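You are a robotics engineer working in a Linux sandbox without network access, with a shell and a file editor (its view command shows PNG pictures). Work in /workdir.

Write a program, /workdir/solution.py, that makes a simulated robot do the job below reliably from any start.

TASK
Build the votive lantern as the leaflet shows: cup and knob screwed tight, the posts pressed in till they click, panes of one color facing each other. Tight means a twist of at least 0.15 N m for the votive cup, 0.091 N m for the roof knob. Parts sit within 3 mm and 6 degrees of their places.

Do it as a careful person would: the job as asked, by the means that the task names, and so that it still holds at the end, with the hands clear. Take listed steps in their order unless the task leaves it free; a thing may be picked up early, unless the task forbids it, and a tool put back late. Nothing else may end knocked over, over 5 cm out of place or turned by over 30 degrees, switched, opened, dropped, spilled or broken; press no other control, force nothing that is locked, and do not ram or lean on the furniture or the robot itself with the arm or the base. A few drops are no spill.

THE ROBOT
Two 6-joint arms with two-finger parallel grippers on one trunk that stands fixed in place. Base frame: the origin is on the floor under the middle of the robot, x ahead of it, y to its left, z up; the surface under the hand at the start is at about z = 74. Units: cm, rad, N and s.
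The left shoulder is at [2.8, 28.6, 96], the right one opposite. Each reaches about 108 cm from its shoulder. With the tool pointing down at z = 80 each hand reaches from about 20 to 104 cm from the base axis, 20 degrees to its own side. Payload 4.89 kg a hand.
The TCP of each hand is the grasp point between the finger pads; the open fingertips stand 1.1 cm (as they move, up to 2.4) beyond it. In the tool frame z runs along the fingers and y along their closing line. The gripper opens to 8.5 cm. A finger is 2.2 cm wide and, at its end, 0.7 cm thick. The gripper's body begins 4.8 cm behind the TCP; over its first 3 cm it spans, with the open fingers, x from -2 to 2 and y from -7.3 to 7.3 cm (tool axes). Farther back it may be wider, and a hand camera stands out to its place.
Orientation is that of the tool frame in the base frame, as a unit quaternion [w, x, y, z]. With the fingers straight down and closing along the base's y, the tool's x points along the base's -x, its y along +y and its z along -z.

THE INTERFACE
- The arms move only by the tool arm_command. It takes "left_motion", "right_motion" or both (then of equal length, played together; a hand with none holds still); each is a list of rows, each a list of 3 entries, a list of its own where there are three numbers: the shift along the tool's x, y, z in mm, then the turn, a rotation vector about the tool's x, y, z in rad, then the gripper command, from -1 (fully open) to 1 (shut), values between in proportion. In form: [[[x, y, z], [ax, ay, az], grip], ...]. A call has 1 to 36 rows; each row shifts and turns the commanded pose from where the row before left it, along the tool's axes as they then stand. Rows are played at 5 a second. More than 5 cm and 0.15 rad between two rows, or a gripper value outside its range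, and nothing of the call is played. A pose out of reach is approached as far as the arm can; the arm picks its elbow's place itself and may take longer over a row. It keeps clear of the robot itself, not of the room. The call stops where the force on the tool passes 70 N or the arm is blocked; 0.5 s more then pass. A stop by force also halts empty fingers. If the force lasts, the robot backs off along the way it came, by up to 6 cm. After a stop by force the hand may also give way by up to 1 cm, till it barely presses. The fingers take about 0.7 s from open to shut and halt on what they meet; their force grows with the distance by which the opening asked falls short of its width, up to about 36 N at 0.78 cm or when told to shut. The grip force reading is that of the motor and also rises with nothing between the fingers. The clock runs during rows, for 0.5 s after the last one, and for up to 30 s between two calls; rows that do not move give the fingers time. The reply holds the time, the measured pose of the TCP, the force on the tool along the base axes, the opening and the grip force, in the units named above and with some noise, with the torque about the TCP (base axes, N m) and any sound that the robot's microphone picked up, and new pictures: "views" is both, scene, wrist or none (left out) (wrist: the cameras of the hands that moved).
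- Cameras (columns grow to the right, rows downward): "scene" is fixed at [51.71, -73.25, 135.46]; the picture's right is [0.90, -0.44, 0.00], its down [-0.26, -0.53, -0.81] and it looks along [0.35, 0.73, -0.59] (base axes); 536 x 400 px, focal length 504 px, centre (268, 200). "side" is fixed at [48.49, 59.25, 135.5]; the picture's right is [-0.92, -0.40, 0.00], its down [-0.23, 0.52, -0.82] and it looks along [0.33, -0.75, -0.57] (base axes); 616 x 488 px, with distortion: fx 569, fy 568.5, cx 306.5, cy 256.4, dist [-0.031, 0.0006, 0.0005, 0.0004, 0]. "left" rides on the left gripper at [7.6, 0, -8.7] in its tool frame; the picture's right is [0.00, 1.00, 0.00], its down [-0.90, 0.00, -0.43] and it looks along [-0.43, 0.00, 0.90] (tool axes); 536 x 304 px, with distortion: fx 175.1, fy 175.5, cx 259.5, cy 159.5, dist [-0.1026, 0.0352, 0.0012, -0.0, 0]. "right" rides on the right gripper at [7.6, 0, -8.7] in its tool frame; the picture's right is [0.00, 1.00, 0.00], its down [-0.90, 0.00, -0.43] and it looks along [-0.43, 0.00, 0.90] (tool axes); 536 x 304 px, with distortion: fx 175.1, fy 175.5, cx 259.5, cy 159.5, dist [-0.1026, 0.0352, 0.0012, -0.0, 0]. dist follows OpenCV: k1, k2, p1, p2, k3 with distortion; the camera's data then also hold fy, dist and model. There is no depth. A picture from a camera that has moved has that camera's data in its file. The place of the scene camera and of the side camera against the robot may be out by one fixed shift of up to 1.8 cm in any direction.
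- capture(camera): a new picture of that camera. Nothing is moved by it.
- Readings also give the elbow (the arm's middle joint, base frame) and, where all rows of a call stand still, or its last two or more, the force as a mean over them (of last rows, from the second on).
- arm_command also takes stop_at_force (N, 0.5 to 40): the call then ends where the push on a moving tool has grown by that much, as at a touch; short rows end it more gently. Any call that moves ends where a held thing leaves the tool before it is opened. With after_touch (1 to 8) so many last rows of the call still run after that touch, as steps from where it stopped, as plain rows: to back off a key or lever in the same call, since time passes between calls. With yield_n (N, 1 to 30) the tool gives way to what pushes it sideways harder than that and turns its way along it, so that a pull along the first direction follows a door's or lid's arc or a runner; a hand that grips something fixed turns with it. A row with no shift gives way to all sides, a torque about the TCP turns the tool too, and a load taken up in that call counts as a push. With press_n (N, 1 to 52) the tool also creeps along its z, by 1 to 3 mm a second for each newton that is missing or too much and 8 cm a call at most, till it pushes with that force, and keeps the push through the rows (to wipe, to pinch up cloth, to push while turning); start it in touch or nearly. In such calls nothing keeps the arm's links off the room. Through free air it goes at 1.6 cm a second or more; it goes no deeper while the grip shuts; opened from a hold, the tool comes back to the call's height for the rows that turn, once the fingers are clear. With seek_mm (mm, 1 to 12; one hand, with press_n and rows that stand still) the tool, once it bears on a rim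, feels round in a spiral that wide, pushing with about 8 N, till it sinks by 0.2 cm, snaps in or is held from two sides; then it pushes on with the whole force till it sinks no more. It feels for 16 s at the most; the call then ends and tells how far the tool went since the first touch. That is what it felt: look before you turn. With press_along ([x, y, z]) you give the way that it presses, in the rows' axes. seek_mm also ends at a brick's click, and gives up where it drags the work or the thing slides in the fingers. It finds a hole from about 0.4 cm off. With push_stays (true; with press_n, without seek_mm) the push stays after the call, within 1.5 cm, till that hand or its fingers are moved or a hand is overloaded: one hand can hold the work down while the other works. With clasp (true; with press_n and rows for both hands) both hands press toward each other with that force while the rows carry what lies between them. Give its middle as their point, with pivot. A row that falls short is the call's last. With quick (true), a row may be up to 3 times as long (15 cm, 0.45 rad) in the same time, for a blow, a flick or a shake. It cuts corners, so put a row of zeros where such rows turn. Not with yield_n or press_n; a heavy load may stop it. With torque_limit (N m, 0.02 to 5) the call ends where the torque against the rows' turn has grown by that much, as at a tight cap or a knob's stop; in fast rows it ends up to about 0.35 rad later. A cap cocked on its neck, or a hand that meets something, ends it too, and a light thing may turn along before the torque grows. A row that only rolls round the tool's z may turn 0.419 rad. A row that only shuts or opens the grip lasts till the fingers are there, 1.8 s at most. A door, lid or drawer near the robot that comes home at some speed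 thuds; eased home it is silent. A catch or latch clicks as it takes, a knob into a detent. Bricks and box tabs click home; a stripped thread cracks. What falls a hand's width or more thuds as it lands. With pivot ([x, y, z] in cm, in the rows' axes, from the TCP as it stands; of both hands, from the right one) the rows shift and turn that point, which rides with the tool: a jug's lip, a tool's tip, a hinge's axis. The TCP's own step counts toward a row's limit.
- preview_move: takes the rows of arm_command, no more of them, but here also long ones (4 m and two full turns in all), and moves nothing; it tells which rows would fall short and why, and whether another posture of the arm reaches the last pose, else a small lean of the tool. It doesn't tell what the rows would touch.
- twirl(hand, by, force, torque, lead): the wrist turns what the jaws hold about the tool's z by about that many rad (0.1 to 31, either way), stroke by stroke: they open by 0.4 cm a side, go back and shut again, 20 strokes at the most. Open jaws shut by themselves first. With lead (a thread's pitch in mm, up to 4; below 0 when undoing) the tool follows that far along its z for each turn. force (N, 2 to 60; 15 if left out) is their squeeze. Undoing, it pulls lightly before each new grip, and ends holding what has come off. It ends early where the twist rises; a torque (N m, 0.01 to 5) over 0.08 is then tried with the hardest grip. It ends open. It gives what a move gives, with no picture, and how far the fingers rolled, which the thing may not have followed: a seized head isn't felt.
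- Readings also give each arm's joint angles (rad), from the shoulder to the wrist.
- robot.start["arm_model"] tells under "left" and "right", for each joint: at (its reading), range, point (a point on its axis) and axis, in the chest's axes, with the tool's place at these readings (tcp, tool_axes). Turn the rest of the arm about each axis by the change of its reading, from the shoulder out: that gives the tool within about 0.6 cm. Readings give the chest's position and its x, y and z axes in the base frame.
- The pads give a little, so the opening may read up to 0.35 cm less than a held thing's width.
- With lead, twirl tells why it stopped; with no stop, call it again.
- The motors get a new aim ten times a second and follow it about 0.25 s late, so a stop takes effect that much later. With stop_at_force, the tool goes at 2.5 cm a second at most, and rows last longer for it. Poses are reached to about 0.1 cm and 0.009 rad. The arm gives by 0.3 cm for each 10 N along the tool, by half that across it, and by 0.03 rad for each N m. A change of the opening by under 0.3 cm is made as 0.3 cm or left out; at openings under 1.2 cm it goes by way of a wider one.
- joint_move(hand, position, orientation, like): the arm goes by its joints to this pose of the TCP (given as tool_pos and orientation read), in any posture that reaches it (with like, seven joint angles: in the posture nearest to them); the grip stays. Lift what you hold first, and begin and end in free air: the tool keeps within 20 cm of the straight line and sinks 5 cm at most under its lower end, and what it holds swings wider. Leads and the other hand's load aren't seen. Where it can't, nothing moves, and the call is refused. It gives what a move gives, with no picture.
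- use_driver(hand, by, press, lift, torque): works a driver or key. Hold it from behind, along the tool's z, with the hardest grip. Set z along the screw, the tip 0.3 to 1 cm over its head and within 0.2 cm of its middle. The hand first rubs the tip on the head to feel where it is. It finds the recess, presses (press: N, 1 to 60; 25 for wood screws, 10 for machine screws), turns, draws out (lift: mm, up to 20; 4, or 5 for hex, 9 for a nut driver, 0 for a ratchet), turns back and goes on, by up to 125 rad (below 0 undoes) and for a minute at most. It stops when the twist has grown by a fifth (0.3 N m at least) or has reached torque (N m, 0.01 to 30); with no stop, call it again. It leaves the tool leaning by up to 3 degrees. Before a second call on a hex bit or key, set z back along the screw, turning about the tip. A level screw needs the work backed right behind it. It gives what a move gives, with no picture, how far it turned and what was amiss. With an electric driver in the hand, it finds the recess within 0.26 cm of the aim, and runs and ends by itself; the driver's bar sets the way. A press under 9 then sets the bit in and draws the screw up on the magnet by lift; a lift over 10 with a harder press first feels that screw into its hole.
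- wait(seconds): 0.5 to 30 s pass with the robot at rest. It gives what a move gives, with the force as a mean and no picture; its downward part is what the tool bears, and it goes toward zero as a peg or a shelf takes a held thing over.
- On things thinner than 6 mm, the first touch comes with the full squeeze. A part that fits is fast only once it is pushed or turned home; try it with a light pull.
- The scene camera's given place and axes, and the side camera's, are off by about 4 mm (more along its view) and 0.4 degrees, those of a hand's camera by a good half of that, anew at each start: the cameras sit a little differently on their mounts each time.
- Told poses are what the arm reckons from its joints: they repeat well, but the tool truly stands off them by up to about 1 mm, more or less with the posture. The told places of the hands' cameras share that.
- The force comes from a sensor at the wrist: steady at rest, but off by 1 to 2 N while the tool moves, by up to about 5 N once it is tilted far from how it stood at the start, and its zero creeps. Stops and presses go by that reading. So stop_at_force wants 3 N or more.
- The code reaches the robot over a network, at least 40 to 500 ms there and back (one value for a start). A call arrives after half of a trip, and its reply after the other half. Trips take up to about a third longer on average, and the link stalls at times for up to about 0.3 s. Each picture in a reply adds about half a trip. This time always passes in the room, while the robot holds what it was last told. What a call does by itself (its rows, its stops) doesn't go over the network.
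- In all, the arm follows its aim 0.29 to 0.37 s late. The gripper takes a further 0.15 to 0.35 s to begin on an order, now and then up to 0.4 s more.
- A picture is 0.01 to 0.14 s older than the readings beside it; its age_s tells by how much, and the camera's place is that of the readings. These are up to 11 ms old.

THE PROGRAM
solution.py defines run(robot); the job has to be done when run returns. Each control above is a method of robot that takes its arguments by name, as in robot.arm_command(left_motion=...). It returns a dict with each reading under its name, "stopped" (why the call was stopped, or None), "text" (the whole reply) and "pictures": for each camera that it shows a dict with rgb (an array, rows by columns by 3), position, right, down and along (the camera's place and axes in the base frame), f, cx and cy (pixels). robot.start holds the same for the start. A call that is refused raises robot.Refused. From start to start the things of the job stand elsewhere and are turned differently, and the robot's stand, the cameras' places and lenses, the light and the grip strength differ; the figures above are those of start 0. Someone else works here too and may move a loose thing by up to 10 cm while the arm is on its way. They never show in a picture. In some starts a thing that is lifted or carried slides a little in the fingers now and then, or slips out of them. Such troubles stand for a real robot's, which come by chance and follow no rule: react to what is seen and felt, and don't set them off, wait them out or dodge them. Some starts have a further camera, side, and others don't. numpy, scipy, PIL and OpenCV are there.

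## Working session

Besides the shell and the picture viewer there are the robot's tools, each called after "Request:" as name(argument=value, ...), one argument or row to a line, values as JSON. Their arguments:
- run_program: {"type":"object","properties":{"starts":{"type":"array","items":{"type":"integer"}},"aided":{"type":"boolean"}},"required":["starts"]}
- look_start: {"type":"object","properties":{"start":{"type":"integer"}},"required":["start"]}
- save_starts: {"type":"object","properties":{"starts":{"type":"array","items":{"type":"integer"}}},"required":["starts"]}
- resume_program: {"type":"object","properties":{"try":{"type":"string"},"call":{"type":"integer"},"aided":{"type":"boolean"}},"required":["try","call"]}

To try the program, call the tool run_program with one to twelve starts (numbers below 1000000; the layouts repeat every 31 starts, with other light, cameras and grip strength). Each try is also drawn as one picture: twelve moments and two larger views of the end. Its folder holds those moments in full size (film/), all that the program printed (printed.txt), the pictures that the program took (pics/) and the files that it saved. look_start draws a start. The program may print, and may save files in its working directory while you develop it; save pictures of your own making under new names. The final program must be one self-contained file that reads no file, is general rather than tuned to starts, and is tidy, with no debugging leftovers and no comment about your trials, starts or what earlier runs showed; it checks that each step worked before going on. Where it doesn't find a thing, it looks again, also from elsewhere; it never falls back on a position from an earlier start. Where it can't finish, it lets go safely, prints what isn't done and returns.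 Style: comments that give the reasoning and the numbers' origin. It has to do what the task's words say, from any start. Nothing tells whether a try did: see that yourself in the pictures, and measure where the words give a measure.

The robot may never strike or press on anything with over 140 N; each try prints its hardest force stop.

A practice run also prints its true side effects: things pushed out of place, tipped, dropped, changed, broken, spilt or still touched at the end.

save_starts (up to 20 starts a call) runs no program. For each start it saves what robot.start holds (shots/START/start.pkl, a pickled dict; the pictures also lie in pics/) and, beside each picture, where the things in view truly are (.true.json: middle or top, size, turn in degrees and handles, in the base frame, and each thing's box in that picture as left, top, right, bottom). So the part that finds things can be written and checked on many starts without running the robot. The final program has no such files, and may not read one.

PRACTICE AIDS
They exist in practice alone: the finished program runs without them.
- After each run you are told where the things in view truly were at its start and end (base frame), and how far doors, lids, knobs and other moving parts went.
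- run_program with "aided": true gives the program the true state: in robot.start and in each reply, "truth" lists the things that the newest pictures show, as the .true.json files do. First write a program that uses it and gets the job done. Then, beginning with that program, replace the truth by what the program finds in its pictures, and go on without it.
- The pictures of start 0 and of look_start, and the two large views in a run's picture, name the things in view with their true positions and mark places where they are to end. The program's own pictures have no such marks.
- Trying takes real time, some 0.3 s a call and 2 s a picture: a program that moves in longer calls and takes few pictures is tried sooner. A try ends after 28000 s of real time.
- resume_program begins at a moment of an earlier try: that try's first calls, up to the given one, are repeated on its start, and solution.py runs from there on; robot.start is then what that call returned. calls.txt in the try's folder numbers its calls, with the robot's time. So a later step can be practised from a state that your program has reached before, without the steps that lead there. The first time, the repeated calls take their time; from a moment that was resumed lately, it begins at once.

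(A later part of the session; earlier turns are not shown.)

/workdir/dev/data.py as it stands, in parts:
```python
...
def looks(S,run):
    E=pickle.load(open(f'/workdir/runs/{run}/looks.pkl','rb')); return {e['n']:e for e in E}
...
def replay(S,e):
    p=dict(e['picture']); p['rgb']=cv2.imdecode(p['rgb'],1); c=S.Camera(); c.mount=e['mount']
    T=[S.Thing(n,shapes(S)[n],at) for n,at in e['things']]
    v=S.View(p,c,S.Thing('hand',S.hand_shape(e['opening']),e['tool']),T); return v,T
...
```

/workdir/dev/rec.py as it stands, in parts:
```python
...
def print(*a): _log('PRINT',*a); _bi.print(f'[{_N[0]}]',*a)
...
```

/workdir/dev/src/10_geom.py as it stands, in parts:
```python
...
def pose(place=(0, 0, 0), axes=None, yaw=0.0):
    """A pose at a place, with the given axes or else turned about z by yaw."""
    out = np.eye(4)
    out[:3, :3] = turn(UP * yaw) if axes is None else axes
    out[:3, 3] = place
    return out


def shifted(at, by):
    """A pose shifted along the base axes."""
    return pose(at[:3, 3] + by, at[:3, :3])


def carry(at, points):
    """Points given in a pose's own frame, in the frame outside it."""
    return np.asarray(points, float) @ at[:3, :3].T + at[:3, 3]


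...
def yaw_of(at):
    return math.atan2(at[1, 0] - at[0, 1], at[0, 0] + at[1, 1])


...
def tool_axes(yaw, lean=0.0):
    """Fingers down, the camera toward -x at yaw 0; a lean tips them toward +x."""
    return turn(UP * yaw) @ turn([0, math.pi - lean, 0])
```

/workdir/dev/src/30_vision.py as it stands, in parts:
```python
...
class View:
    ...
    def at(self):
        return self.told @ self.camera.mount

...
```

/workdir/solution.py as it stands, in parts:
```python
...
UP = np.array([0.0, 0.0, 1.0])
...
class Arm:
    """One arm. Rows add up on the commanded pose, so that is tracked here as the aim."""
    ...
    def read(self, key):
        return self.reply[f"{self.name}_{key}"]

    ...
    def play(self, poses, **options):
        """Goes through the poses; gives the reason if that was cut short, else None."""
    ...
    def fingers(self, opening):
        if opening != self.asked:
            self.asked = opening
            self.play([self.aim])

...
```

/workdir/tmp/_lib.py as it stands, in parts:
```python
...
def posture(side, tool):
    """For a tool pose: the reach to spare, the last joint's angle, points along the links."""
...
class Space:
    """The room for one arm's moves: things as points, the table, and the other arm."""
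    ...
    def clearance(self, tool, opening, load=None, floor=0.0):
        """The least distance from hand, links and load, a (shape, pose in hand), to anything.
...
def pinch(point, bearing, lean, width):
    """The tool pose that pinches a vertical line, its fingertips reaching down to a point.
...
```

View /workdir/runs/012_start4/film.png

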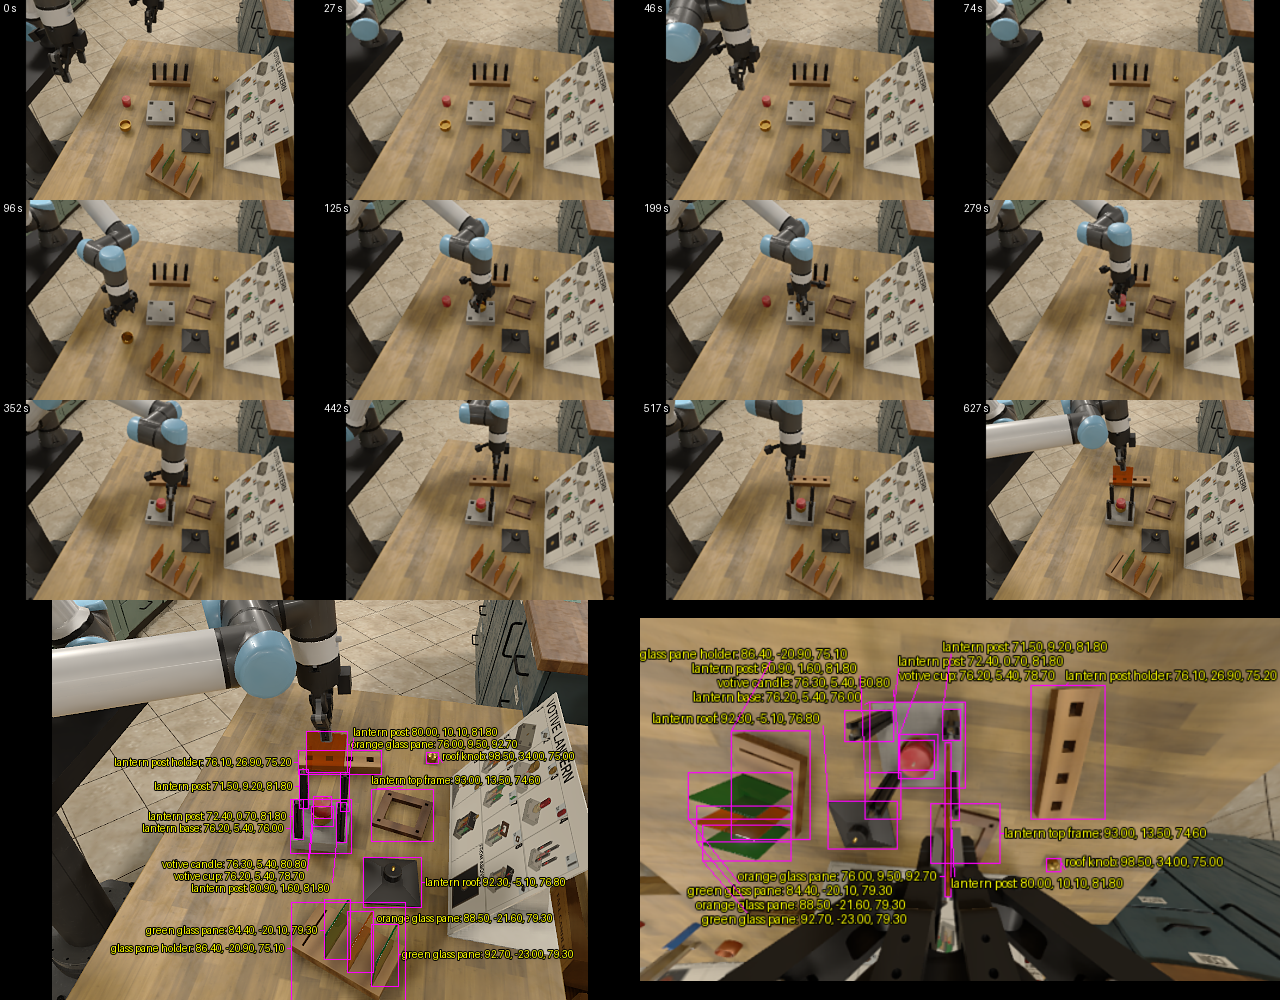

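```bash
cd /workdir && cat > tmp/r1.py <<'EOF'
import sys; sys.path.insert(0,'dev'); from data import *
S=lib(); np.set_printoptions(precision=2,suppress=True)
E=looks(S,'012_start3'); e=E[301]; v,T=replay(S,e)
roof=[t for t in T if t.name=='roof'][0]; base=[t for t in T if t.name=='base'][0]; knob=[t for t in T if t.name=='knob'][0]
roof.at=base.at@S.pose([0,0,13.2])
start=e['tool'].copy(); start[2,3]=93+4.75+1
sp=S.Space(-1,T,S.pose([42,50,104],S.tool_axes(0)))
print('start',S.posture(-1,start)[:2],sp.clearance(start,4.6),sp.clearance(start,8.5))
for b in S.ANY_WAY:
    tool=S.pinch(S.carry(knob.at,(0,0,.25)),b+S.yaw_of(knob.at),0.15,2.55); h=S.shifted(tool,S.UP*4.3)
    r=S.posture(-1,h)[1]
    if abs(r+2)<0.3:
        print(b,r,sp.clearance(h,8.5),[round(sp.clearance(S.shifted(h,S.UP*z),8.5),1) for z in range(0,24,2)])
EOF
OMP_NUM_THREADS=1 python3 tmp/r1.py; cat tmp/plan1.py
```

```text
start (np.float64(22.866879338793026), 0.45253339818229327) 3.0 3.0
2.0943951023931953 -1.9604335678863547 1.9899243608254835 [np.float64(2.0), np.float64(1.6), np.float64(1.4), np.float64(1.9), np.float64(1.8), np.float64(2.8), np.float64(3.0), np.float64(3.0), np.float64(3.0), np.float64(3.0), np.float64(3.0), np.float64(3.0)]
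2.356194490192345 -2.216762997824024 1.9827220578036844 [np.float64(2.0), np.float64(2.7), np.float64(3.0), np.float64(2.9), np.float64(3.0), np.float64(3.0), np.float64(3.0), np.float64(3.0), np.float64(3.0), np.float64(3.0), np.float64(3.0), np.float64(3.0)]
import sys,time,json; sys.path.insert(0,'dev'); from data import *
S=lib(); np.set_printoptions(precision=2,suppress=True,linewidth=200)
class R: pass
def setup(k):
    r=R(); r.start=pickle.load(open(f'shots/{k}/start.pkl','rb')); J=S.Job(r)
    tr={}
    for f in glob.glob(f'shots/{k}/pics/*.true.json'):
        for t in json.load(open(f))['things']: tr[(t['name'],tuple(t['centre']))]=t
    T=things(S,tr.values()); miss=[]
    for t in [J.base,J.holder,J.rack,J.cup,J.candle,J.frame,J.roof,J.knob,J.leaflet]:
        c=[x for x in T if x.shape is t.shape]
        if not c and t is J.rack:
            P=sorted([x for x in T if 'pane' in x.name],key=lambda x:x.at[0,3])
            if len(P)==4: c=[S.Thing('',None,S.pose(np.mean([p.at[:3,3] for p in P],0)-[0,0,.6],P[0].at[:3,:3]))]
        if not c: miss.append(t.name); continue
        t.move(c[0].at); J.known+=t.group()
    return J,miss
if __name__=='__main__':
  for k in map(int,sys.argv[1:]):
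    J,miss=setup(k); out=''; t0=time.time()
    def install(part,seat):
        global out
        if part not in J.known: return
        try:
            g=J.choose_grasp(part,seat); t=part.at@S.inverse(g.in_hand); arm=g.arm; J.busy=arm
            other=J.arms[1-J.arms.index(arm)]; sp=S.Space(arm.side,[x for x in J.known if x is not part],J.parking(other))
            c,home=J.choose_home(sp,g.hold,g.in_hand,seat,seat.poses(part.shape),t)
            out+=f' {part.name[:3]}:{arm.name[0]}{np.pi-S.lean_of(t):.2f}'+('E' if g.hold.short else '')
            S.Space(arm.side,J.known,J.parking(other)).route(J.parking(arm),S.shifted(t,S.UP*g.hover),8.5)
            sp.route(S.within_reach(arm.side,S.shifted(t,S.UP*3.5)),S.shifted(home@S.inverse(g.in_hand),S.UP*(seat.entry+2)),g.hold.width,(part.shape,g.in_hand))
        except S.Trouble as e: out+=f' {part.name} FAIL({str(e)[:12]})'
        part.ride_on(seat.carrier); part.at=seat.nearest(part)
    J.install=install; J.survey=J.park=lambda *a:None; J.screw=J.press_post=lambda *a:None
    if 'base' in miss or 'roof' in miss: print(k,'miss',miss); continue
    J.build(); print(k,out,miss,round(time.time()-t0))
```

```bash
cd /workdir && for r in 012_start3 012_start4; do awk '/GRASP candle/{f=1} /GRASP post/{f=0} f' runs/$r/trace.txt | cut -c1-150 | head -24; done
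```

```text
[ 56   220] GRASP candle right [ 88.13 -30.31  76.02] w 3.8 lean 0.00 spare 9.5 roll -0.0 cpu 4.2
[ 59   239]   refit candle q 0.91/76 moved [-0.22  0.01] err [ 0.2  -0.   -0.08] yaw 0.0 tilt 0.0/0
[ 59   239]   refit candle q 0.91/76 moved [-0.  0.] err [ 0.2  -0.   -0.08] yaw 0.0 tilt 0.0/0
[ 66   256]   held candle q 0.82/51 shift [ 0.02 -0.02 -0.13] rot [-0.    0.69  0.  ] err [ 0.15  0.04 -0.02] yaw 0.0 tilt 0.8/0
[ 66   256]   refit base q 0.96/235 moved [ 0.2  -0.06] err [ 0.19 -0.06 -0.  ] yaw 0.6 tilt 0.0/0
[ 68   258]   held candle q 0.88/51 shift [-0.01 -0.01 -0.05] rot [-0.    0.24  0.  ] err [ 0.13 -0.03 -0.01] yaw 0.0 tilt 0.4/1
[ 68   258]   refit base q 0.91/230 moved [ 0.07 -0.03] err [ 0.25 -0.09 -0.  ] yaw 0.4 tilt 0.0/0
[ 70   262]     arm_c r [61.44, -9.39, 84.33] F [-1.0, 0.0, -0.2] T [0.05, -0.06, 0.01] op 3.8 ['touch']
[ 70   262] PRINT The candle stopped 1.47 cm over its seat; trying again.
[ 73   266]   held candle q 0.90/51 shift [ 0.01 -0.01 -0.01] rot [ 0.    0.11 -0.  ] err [0.15 0.02 0.07] yaw 0.0 tilt 0.3/1
[ 73   266]   refit base q 0.92/235 moved [-0.01  0.03] err [ 0.25 -0.06 -0.  ] yaw 0.5 tilt 0.0/0
[ 75   268]   held candle q 0.86/51 shift [-0.01 -0.   -0.01] rot [-0.    0.03 -0.  ] err [0.16 0.01 0.09] yaw 0.0 tilt 0.3/1
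[ 75   268]   refit base q 0.93/230 moved [ 0.   -0.03] err [ 0.25 -0.08 -0.  ] yaw 0.5 tilt 0.0/0
[ 77   271]     arm_c r [61.4, -9.4, 84.36] F [-0.6, -0.2, -0.8] T [0.05, -0.02, 0.01] op 3.8 ['touch']
[ 77   271] PRINT The candle stopped 1.51 cm over its seat; trying again.
[ 80   275]   held candle q 0.92/51 shift [0.05 0.02 0.01] rot [-0.    0.02 -0.  ] err [0.08 0.02 0.02] yaw 0.0 tilt 0.2/1
[ 80   275]   refit base q 0.90/235 moved [0.   0.02] err [ 0.25 -0.06 -0.  ] yaw 0.5 tilt 0.0/0
[ 82   278]   held candle q 0.90/51 shift [ 0.    0.   -0.02] rot [-0.    0.08 -0.  ] err [0.13 0.03 0.1 ] yaw 0.0 tilt 0.2/1
[ 82   278]   refit base q 0.90/231 moved [ 0.   -0.01] err [ 0.26 -0.07 -0.  ] yaw 0.4 tilt 0.0/0
[ 84   282]     arm_c r [61.41, -9.44, 83.05] F [0.0, -0.1, 1.0] T [0.05, -0.04, 0.01] op 3.8 ['touch']
[ 58   240] GRASP candle left [59.8   8.12 76.02] w 3.8 lean 0.00 spare 29.1 roll 0.2 cpu 4.9
[ 60   249]   refit candle q 0.99/76 moved [ 0.15 -0.04] err [ 0.04 -0.02 -0.08] yaw 0.0 tilt 0.0/0
[ 60   249]   refit candle q 1.00/76 moved [ 0. -0.] err [ 0.05 -0.02 -0.08] yaw 0.0 tilt 0.0/0
[ 67   266]   held candle q 0.92/49 shift [ 0.04 -0.01 -0.17] rot [0.01 0.8  0.  ] err [-0.06  0.01  0.01] yaw 0.0 tilt 0.5/1
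[ 67   266]   refit base q 0.93/236 moved [ 0.04 -0.02] err [ 0.13 -0.02 -0.  ] yaw -0.3 tilt 0.0/0
[ 69   269]   held candle q 0.94/48 shift [ 0.05 -0.01 -0.02] rot [-0.    0.21  0.  ] err [-0.07  0.04  0.09] yaw 0.0 tilt 0.3/1
[ 69   269]   refit base q 0.95/234 moved [-0.03  0.01] err [ 0.1  -0.02 -0.  ] yaw -0.3 tilt 0.0/0
[ 71   272]     arm_c l [76.25, 5.39, 84.4] F [-1.0, 0.6, -0.2] T [-0.05, 0.02, 0.02] op 3.72 ['touch']
[ 71   272] PRINT The candle stopped 1.55 cm over its seat; trying again.
[ 74   277]   held candle q 0.94/48 shift [ 0.02  0.01 -0.04] rot [-0.    0.23  0.  ] err [-0.01 -0.01  0.06] yaw 0.0 tilt 0.3/1
[ 74   277]   refit base q 0.94/239 moved [-0.02  0.  ] err [ 0.08 -0.02 -0.  ] yaw -0.3 tilt 0.0/0
[ 76   280]   held candle q 0.96/48 shift [ 0.02 -0.01 -0.03] rot [-0.    0.17  0.  ] err [-0.13  0.02  0.12] yaw 0.0 tilt 0.1/2
[ 76   280]   refit base q 0.95/234 moved [ 0.01 -0.  ] err [ 0.1  -0.02 -0.  ] yaw -0.3 tilt 0.0/0
[ 78   284]     arm_c l [76.25, 5.41, 84.33] F [-2.1, -0.3, -2.0] T [-0.06, 0.12, 0.02] op 3.72 ['touch']
[ 78   284] PRINT The candle stopped 1.54 cm over its seat; trying again.
[ 81   288]   held candle q 0.92/48 shift [-0.    0.    0.01] rot [-0.01  0.02  0.  ] err [-0.04 -0.    0.16] yaw 0.0 tilt 0.1/2
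[ 81   288]   refit base q 0.92/239 moved [-0.01  0.  ] err [ 0.09 -0.02 -0.  ] yaw -0.4 tilt 0.0/0
[ 83   291]   held candle q 0.96/47 shift [-0.   -0.02  0.  ] rot [ 0.   -0.05  0.  ] err [-0.09  0.02  0.16] yaw 0.0 tilt 0.1/2
[ 83   291]   refit base q 0.94/234 moved [ 0.02 -0.01] err [ 0.1  -0.03 -0.  ] yaw -0.3 tilt 0.0/0
[ 85   296]     arm_c l [76.22, 5.47, 83.1] F [-0.4, -0.2, 0.1] T [0.01, -0.07, 0.02] op 3.72 ['touch']
```

```bash
cd /workdir && for r in 012_start3 012_start4; do awk '/GRASP cup/{f=1} /GRASP candle/{f=0} f' runs/$r/trace.txt | cut -c1-420 | tail -n 8; done; grep -n twirl runs/012_start3/calls.txt; grep -rh "twirl" runs/00[5-9]_start0/printed.txt | cut -c1-300 | head -12
```

```text
[ 40   101]   refit base q 0.95/163 moved [0.02 0.  ] err [-0.01  0.07 -0.  ] yaw -0.5 tilt 0.0/0
[ 42   104]   held cup q 0.67/33 shift [-0.01 -0.    0.03] rot [-0.   -0.05  0.  ] err [-0.03 -0.01 -0.02] yaw 0.0 tilt 0.2/0
[ 42   104]   refit base q 0.98/161 moved [-0. -0.] err [-0.01  0.07 -0.  ] yaw -0.6 tilt 0.0/0
[ 44   107]     arm_c l [61.23, -9.38, 80.46] F [-0.5, 0.0, 1.1] T [0.0, -0.05, 0.0] op 4.55 ['touch']
[ 49   115]   TRUTH new place votive cup [61.3, -9.4, 79.0] 141.0 0
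[ 49   115]   refit base q 0.85/322 moved [-0.    0.03] err [-0.01 -0.   -0.  ] yaw -0.6 tilt 0.0/0
[ 53   179]     twirl l [61.29, -9.39, 80.27] F [0.4, -0.1, -0.1] T [0.01, 0.05, 0.01] op 6.76 ['fingers rolled: 14.992', 'strokes: 6']
[ 54   216]     twirl l [61.26, -9.41, 80.2] F [-0.1, -0.1, 0.1] T [-0.01, -0.02, 0.01] op 6.76 ['fingers rolled: 3.648', 'strokes: 4', 'stopped: the twist at the wrist rose to the torque asked for']
[ 42   118]   refit base q 0.98/185 moved [0.08 0.05] err [ 0.09 -0.   -0.  ] yaw 0.4 tilt 0.0/0
[ 44   121]   held cup q 0.65/37 shift [-0.02 -0.01  0.01] rot [ 0.   -0.06  0.  ] err [-0.   -0.04 -0.03] yaw 0.0 tilt 0.2/0
[ 44   121]   refit base q 0.95/181 moved [ 0.02 -0.01] err [ 0.1  -0.01 -0.  ] yaw 0.4 tilt 0.0/0
[ 46   125]     arm_c l [76.27, 5.39, 80.45] F [0.7, -0.6, -2.4] T [0.04, 0.01, 0.04] op 4.56 ['touch']
[ 51   134]   TRUTH new place votive cup [76.3, 5.4, 79.0] 109.0 0
[ 51   134]   refit base q 0.91/324 moved [-0.01  0.01] err [-0.01  0.   -0.  ] yaw 0.3 tilt 0.0/0
[ 55   199]     twirl l [76.24, 5.38, 80.29] F [-0.2, 0.3, -0.4] T [-0.05, -0.01, 0.03] op 6.76 ['fingers rolled: 14.992', 'strokes: 6']
[ 56   236]     twirl l [76.25, 5.38, 80.26] F [-0.4, 0.4, -0.5] T [-0.07, -0.02, 0.04] op 6.76 ['fingers rolled: 3.7', 'strokes: 4', 'stopped: the twist at the wrist rose to the torque asked for']
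53:53 179.1 s twirl
54:54 216.5 s twirl
twirl t 562.7 [79.56, -5.18, 91.6] F [-0.4, -1.0, 0.3] T [0.13, -0.03, -0.01] op 0.0 28.9 ['fingers rolled: 2.967', 'strokes: 2', 'stopped: the grip shut on nothing']
twirl t 595.6 [79.46, -5.21, 95.01] F [0.0, -0.7, 0.2] T [0.09, 0.01, -0.01] op 3.89 0.0 ['fingers rolled: 14.992', 'strokes: 6']
twirl t 658.2 [79.48, -5.14, 94.84] F [0.0, -1.1, 0.3] T [0.14, 0.01, -0.02] op 3.89 0.1 ['fingers rolled: 14.992', 'strokes: 6']
twirl t 697.1 [79.57, -5.07, 94.81] F [-1.1, -0.6, 0.4] T [0.08, -0.14, -0.02] op 3.89 0.1 ['fingers rolled: 6.72', 'strokes: 4', 'stopped: the twist at the wrist rose to the torque asked for']
```

```bash
cd /workdir && mkdir -p dev/exp && cat > dev/exp/torque.py <<'EOF'

def run(robot):
    np.set_printoptions(precision=3,suppress=True)
    arm=Arm(robot,'left'); arm.asked=arm.opening
    def yaws():
        r=robot.capture(camera='scene'); return [(t['name'][-4:],t['yaw'],t['centre'][2]) for t in r['truth'] if t['name'] in('lantern base','votive cup')]
    def wr(n=4):
        T=[]
        for _ in range(n): arm.play([arm.aim]); T.append(arm.read('ft_torque')[2])
        return round(np.mean(T),3),round(np.std(T),3),arm.read('contact_force')[2]
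    def roll(a,**k): return arm.play([arm.aim@pose(yaw=a*(i+1)/max(1,math.ceil(abs(a)/0.1))) for i in range(max(1,math.ceil(abs(a)/0.1)))],**k)
    print(arm.read('joint angles'),yaws(),wr(8))
    j=arm.read('joint angles')[-1]
    roll(-1.5-j if False else -1.0); print(arm.read('joint angles'))
    arm.fingers(0); print('shut',wr())
    for i in range(8):
        s=roll(0.5,torque_limit=0.06); print(i,s,arm.read('joint angles')[-1],wr(2),yaws())
        if s: break
    for i in range(12):
        roll(0.03); print('slow',arm.read('joint angles')[-1],wr(),yaws())
    arm.play([shifted(arm.aim,-UP*0.3),shifted(arm.aim,-UP*0.6)]); print('pressed',wr())
    for i in range(5):
        roll(0.02); w=wr(); print('slow',arm.read('joint angles')[-1],w,yaws(),arm.clicks,'crack' in arm.reply['text'])
        if abs(w[0])>0.27: break
EOF
cat dev/src/*.py dev/exp/torque.py > solution.py
```

```text
(no output)
```

Request:
resume_program(
  try="012_start3",
  call=53,
  aided=true,
)

```text
start 3: the program ran to its end; ended at 321 s after 138 calls; force stops 0; side effects: ln cup is still touched; picture: runs/013_start3/film.png
truly, at the start (base frame, cm): lantern base middle [61.3, -9.5, 76.0], turned -13.0 degrees; votive candle middle [87.7, -30.3, 76.1], turned 19.0 degrees; orange glass pane middle [64.6, -30.3, 79.3], turned -72.0 degrees; green glass pane middle [68.7, -28.9, 79.3], turned -72.0 degrees; orange glass pane middle [72.9, -27.6, 79.3], turned -72.0 degrees; green glass pane middle [77.1, -26.3, 79.3], turned -72.0 degrees; lantern top frame middle [90.0, 5.3, 74.6], turned -83.0 degrees; lantern roof middle [93.6, -10.0, 76.8], turned -75.0 degrees; votive cup middle [61.4, 7.7, 75.7], turned 132.0 degrees; lantern post middle [77.8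, 22.2, 80.5], turned -22.0 degrees; lantern post middle [82.4, 20.4, 80.5], turned -22.0 degrees; lantern post middle [87.1, 18.5, 80.5], turned -22.0 degrees; lantern post middle [91.7, 16.7, 80.5], turned -22.0 degrees; roof knob middle [72.2, -16.0, 75.0], turned 165.0 degrees; glass pane holder middle [70.8, -28.3, 75.1], turned -72.0 degrees; lantern post holder middle [84.7, 19.5, 75.2], turned -22.0 degrees
truly, at the end (base frame, cm): lantern base middle [60.5, -10.8, 76.0], turned -15.0 degrees; votive candle middle [87.7, -30.3, 76.1], turned 19.0 degrees; orange glass pane middle [64.6, -30.3, 79.3], turned -72.0 degrees; green glass pane middle [68.7, -28.9, 79.3], turned -72.0 degrees; orange glass pane middle [72.9, -27.6, 79.3], turned -72.0 degrees; green glass pane middle [77.1, -26.3, 79.3], turned -72.0 degrees; lantern top frame middle [90.0, 5.3, 74.6], turned -83.0 degrees; lantern roof middle [93.6, -10.0, 76.8], turned -75.0 degrees; votive cup middle [60.5, -10.9, 78.8], turned -98.0 degrees; lantern post middle [77.8, 22.2, 80.5], turned -22.0 degrees; lantern post middle [82.4, 20.4, 80.5], turned -22.0 degrees; lantern post middle [87.1, 18.5, 80.5], turned -22.0 degrees; lantern post middle [91.7, 16.7, 80.5], turned -22.0 degrees; roof knob middle [72.2, -16.0, 75.0], turned 165.0 degrees; glass pane holder middle [70.8, -28.3, 75.1], turned -72.0 degrees; lantern post holder middle [84.7, 19.5, 75.2], turned -22.0 degrees
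815, 0.0, 1.314, 2.129, 1.557, -2.384] [('base', -13.0, 76.0), (' cup', 2.0, 78.8)] (np.float64(0.01), np.float64(0.0), 0.1)
[0.567, 0.812, 0.0, 1.319, 2.14, 1.559, -1.382]
shut (np.float64(0.002), np.float64(0.004), -0.2)
0 None -1.883 (np.float64(0.01), np.float64(0.0), -0.3) [('base', -13.0, 76.0), (' cup', -27.0, 78.8)]
1 None -2.384 (np.float64(0.01), np.float64(0.0), 0.0) [('base', -13.0, 76.0), (' cup', -56.0, 78.8)]
2 None -2.876 (np.float64(0.015), np.float64(0.005), -0.5) [('base', -13.0, 76.0), (' cup', -84.0, 78.8)]
3 a pose was out of reach -3.065 (np.float64(-0.005), np.float64(0.005), -0.5) [('base', -14.0, 76.0), (' cup', -95.0, 78.8)]
slow -3.063 (np.float64(0.008), np.float64(0.013), -0.2) [('base', -14.0, 76.0), (' cup', -95.0, 78.8)]
slow -3.06 (np.float64(0.035), np.float64(0.005), -0.3) [('base', -14.0, 76.0), (' cup', -95.0, 78.8)]
slow -3.06 (np.float64(0.0), np.float64(0.0), 0.1) [('base', -14.0, 76.0), (' cup', -95.0, 78.8)]
slow -3.065 (np.float64(0.03), np.float64(0.007), 0.3) [('base', -14.0, 76.0), (' cup', -96.0, 78.8)]
slow -3.065 (np.float64(0.005), np.float64(0.005), -0.2) [('base', -14.0, 76.0), (' cup', -96.0, 78.8)]
slow -3.065 (np.float64(0.0), np.float64(0.0), -0.1) [('base', -14.0, 76.0), (' cup', -96.0, 78.8)]
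slow -3.061 (np.float64(-0.005), np.float64(0.005), 0.0) [('base', -14.0, 76.1), (' cup', -96.0, 78.8)]
slow -3.061 (np.float64(-0.005), np.float64(0.005), 0.0) [('base', -14.0, 76.1), (' cup', -96.0, 78.8)]
slow -3.067 (np.float64(0.002), np.float64(0.008), 1.6) [('base', -14.0, 76.1), (' cup', -96.0, 78.9)]
slow -3.065 (np.float64(0.005), np.float64(0.005), 1.5) [('base', -14.0, 76.1), (' cup', -96.0, 78.8)]
slow -3.063 (np.float64(-0.002), np.float64(0.004), 1.9) [('base', -14.0, 76.1), (' cup', -96.0, 78.9)]
slow -3.061 (np.float64(-0.008), np.float64(0.004), 1.8) [('base', -14.0, 76.1), (' cup', -96.0, 78.9)]
pressed (np.float64(0.0), np.float64(0.007), 12.0)
slow -3.068 (np.float64(-0.025), np.float64(0.011), 11.5) [('base', -15.0, 76.1), (' cup', -97.0, 78.8)] 0 False
slow -3.067 (np.float64(0.018), np.float64(0.011), 11.4) [('base', -15.0, 76.0), (' cup', -97.0, 78.8)] 0 False
slow -3.07 (np.float64(-0.012), np.float64(0.011), 10.9) [('base', -15.0, 76.1), (' cup', -98.0, 78.8)] 0 False
slow -3.07 (np.float64(0.0), np.float64(0.0), 11.1) [('base', -15.0, 76.1), (' cup', -98.0, 78.8)] 0 False
slow -3.068 (np.float64(0.008), np.float64(0.004), 10.2) [('base', -15.0, 76.0), (' cup', -98.0, 78.8)] 0 False
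```

```bash
cd /workdir && sed -i 's/roll(-1.5-j if False else -1.0)/roll(-3.6)/; s/for i in range(12):/for i in range(9):/' dev/exp/torque.py && sed -i 's/return round(np.mean(T),3),round(np.std(T),3),/return float(round(np.mean(T),3)),/' dev/exp/torque.py && cat dev/src/*.py dev/exp/torque.py > solution.py
```

```text
(no output)
```

Request:
resume_program(
  try="012_start3",
  call=53,
  aided=true,
)

```text
start 3: the program ran to its end; ended at 324 s after 132 calls; force stops 0; side effects: ln cup is still touched; picture: runs/014_start3/film.png
truly, at the start (base frame, cm): lantern base middle [61.3, -9.5, 76.0], turned -13.0 degrees; votive candle middle [87.7, -30.3, 76.1], turned 19.0 degrees; orange glass pane middle [64.6, -30.3, 79.3], turned -72.0 degrees; green glass pane middle [68.7, -28.9, 79.3], turned -72.0 degrees; orange glass pane middle [72.9, -27.6, 79.3], turned -72.0 degrees; green glass pane middle [77.1, -26.3, 79.3], turned -72.0 degrees; lantern top frame middle [90.0, 5.3, 74.6], turned -83.0 degrees; lantern roof middle [93.6, -10.0, 76.8], turned -75.0 degrees; votive cup middle [61.4, 7.7, 75.7], turned 132.0 degrees; lantern post middle [77.8, 22.2, 80.5], turned -22.0 degrees; lantern post middle [82.4, 20.4, 80.5], turned -22.0 degrees; lantern post middle [87.1, 18.5, 80.5], turned -22.0 degrees; lantern post middle [91.7, 16.7, 80.5], turned -22.0 degrees; roof knob middle [72.2, -16.0, 75.0], turned 165.0 degrees; glass pane holder middle [70.8, -28.3, 75.1], turned -72.0 degrees; lantern post holder middle [84.7, 19.5, 75.2], turned -22.0 degrees
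truly, at the end (base frame, cm): lantern base middle [61.2, -9.4, 76.0], turned -14.0 degrees; votive candle middle [87.7, -30.3, 76.1], turned 19.0 degrees; orange glass pane middle [64.6, -30.3, 79.3], turned -72.0 degrees; green glass pane middle [68.7, -28.9, 79.3], turned -72.0 degrees; orange glass pane middle [72.9, -27.6, 79.3], turned -72.0 degrees; green glass pane middle [77.1, -26.3, 79.3], turned -72.0 degrees; lantern top frame middle [90.0, 5.3, 74.6], turned -83.0 degrees; lantern roof middle [93.6, -10.0, 76.8], turned -75.0 degrees; votive cup middle [61.2, -9.4, 78.7], turned 145.0 degrees; lantern post middle [77.8, 22.2, 80.5], turned -22.0 degrees; lantern post middle [82.4, 20.4, 80.5], turned -22.0 degrees; lantern post middle [87.1, 18.5, 80.5], turned -22.0 degrees; lantern post middle [91.7, 16.7, 80.5], turned -22.0 degrees; roof knob middle [72.2, -16.0, 75.0], turned 165.0 degrees; glass pane holder middle [70.8, -28.3, 75.1], turned -72.0 degrees; lantern post holder middle [84.7, 19.5, 75.2], turned -22.0 degrees
[0.565, 0.815, 0.0, 1.314, 2.129, 1.557, -2.384] [('base', -13.0, 76.0), (' cup', 2.0, 78.8)] (0.009, 0.1)
[0.565, 0.813, 0.0, 1.316, 2.133, 1.559, 1.215]
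shut (0.03, -0.1)
0 None 0.721 (0.01, 0.4) [('base', -13.0, 76.0), (' cup', -27.0, 78.8)]
1 None 0.218 (0.01, -0.4) [('base', -13.0, 76.0), (' cup', -55.0, 78.8)]
2 None -0.281 (0.03, -0.3) [('base', -13.0, 76.0), (' cup', -84.0, 78.8)]
3 None -0.78 (0.035, 0.1) [('base', -13.0, 76.0), (' cup', -113.0, 78.8)]
4 None -1.281 (0.01, 0.4) [('base', -13.0, 76.0), (' cup', -142.0, 78.8)]
5 None -1.784 (0.02, 0.0) [('base', -13.0, 76.0), (' cup', -170.0, 78.7)]
6 stopped in row 5 (left hand): the torque grew by the amount asked; the commanded pose is now the measured one -2.21 (-0.06, 0.1) [('base', -14.0, 76.0), (' cup', 166.0, 78.7)]
slow -2.231 (0.073, -0.1) [('base', -14.0, 76.0), (' cup', 164.0, 78.7)]
slow -2.26 (0.09, -0.3) [('base', -14.0, 76.0), (' cup', 162.0, 78.7)]
slow -2.292 (0.118, -0.1) [('base', -14.0, 76.0), (' cup', 161.0, 78.7)]
slow -2.32 (0.13, -0.1) [('base', -14.0, 76.0), (' cup', 159.0, 78.7)]
slow -2.353 (0.138, -0.4) [('base', -14.0, 76.0), (' cup', 157.0, 78.7)]
slow -2.381 (0.14, -0.2) [('base', -14.0, 76.0), (' cup', 155.0, 78.7)]
slow -2.409 (0.155, -0.2) [('base', -14.0, 76.0), (' cup', 154.0, 78.7)]
slow -2.438 (0.175, 0.0) [('base', -14.0, 76.0), (' cup', 152.0, 78.7)]
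slow -2.468 (0.2, 0.0) [('base', -14.0, 76.0), (' cup', 151.0, 78.7)]
pressed (0.175, 12.5)
slow -2.491 (0.25, 12.0) [('base', -14.0, 76.0), (' cup', 150.0, 78.7)] 0 False
slow -2.51 (0.258, 12.0) [('base', -14.0, 76.0), (' cup', 148.0, 78.7)] 0 False
slow -2.529 (0.242, 11.9) [('base', -14.0, 76.0), (' cup', 147.0, 78.7)] 0 False
slow -2.55 (0.24, 12.3) [('base', -14.0, 76.0), (' cup', 146.0, 78.7)] 0 False
slow -2.567 (0.27, 12.2) [('base', -14.0, 76.0), (' cup', 145.0, 78.7)] 0 False
```

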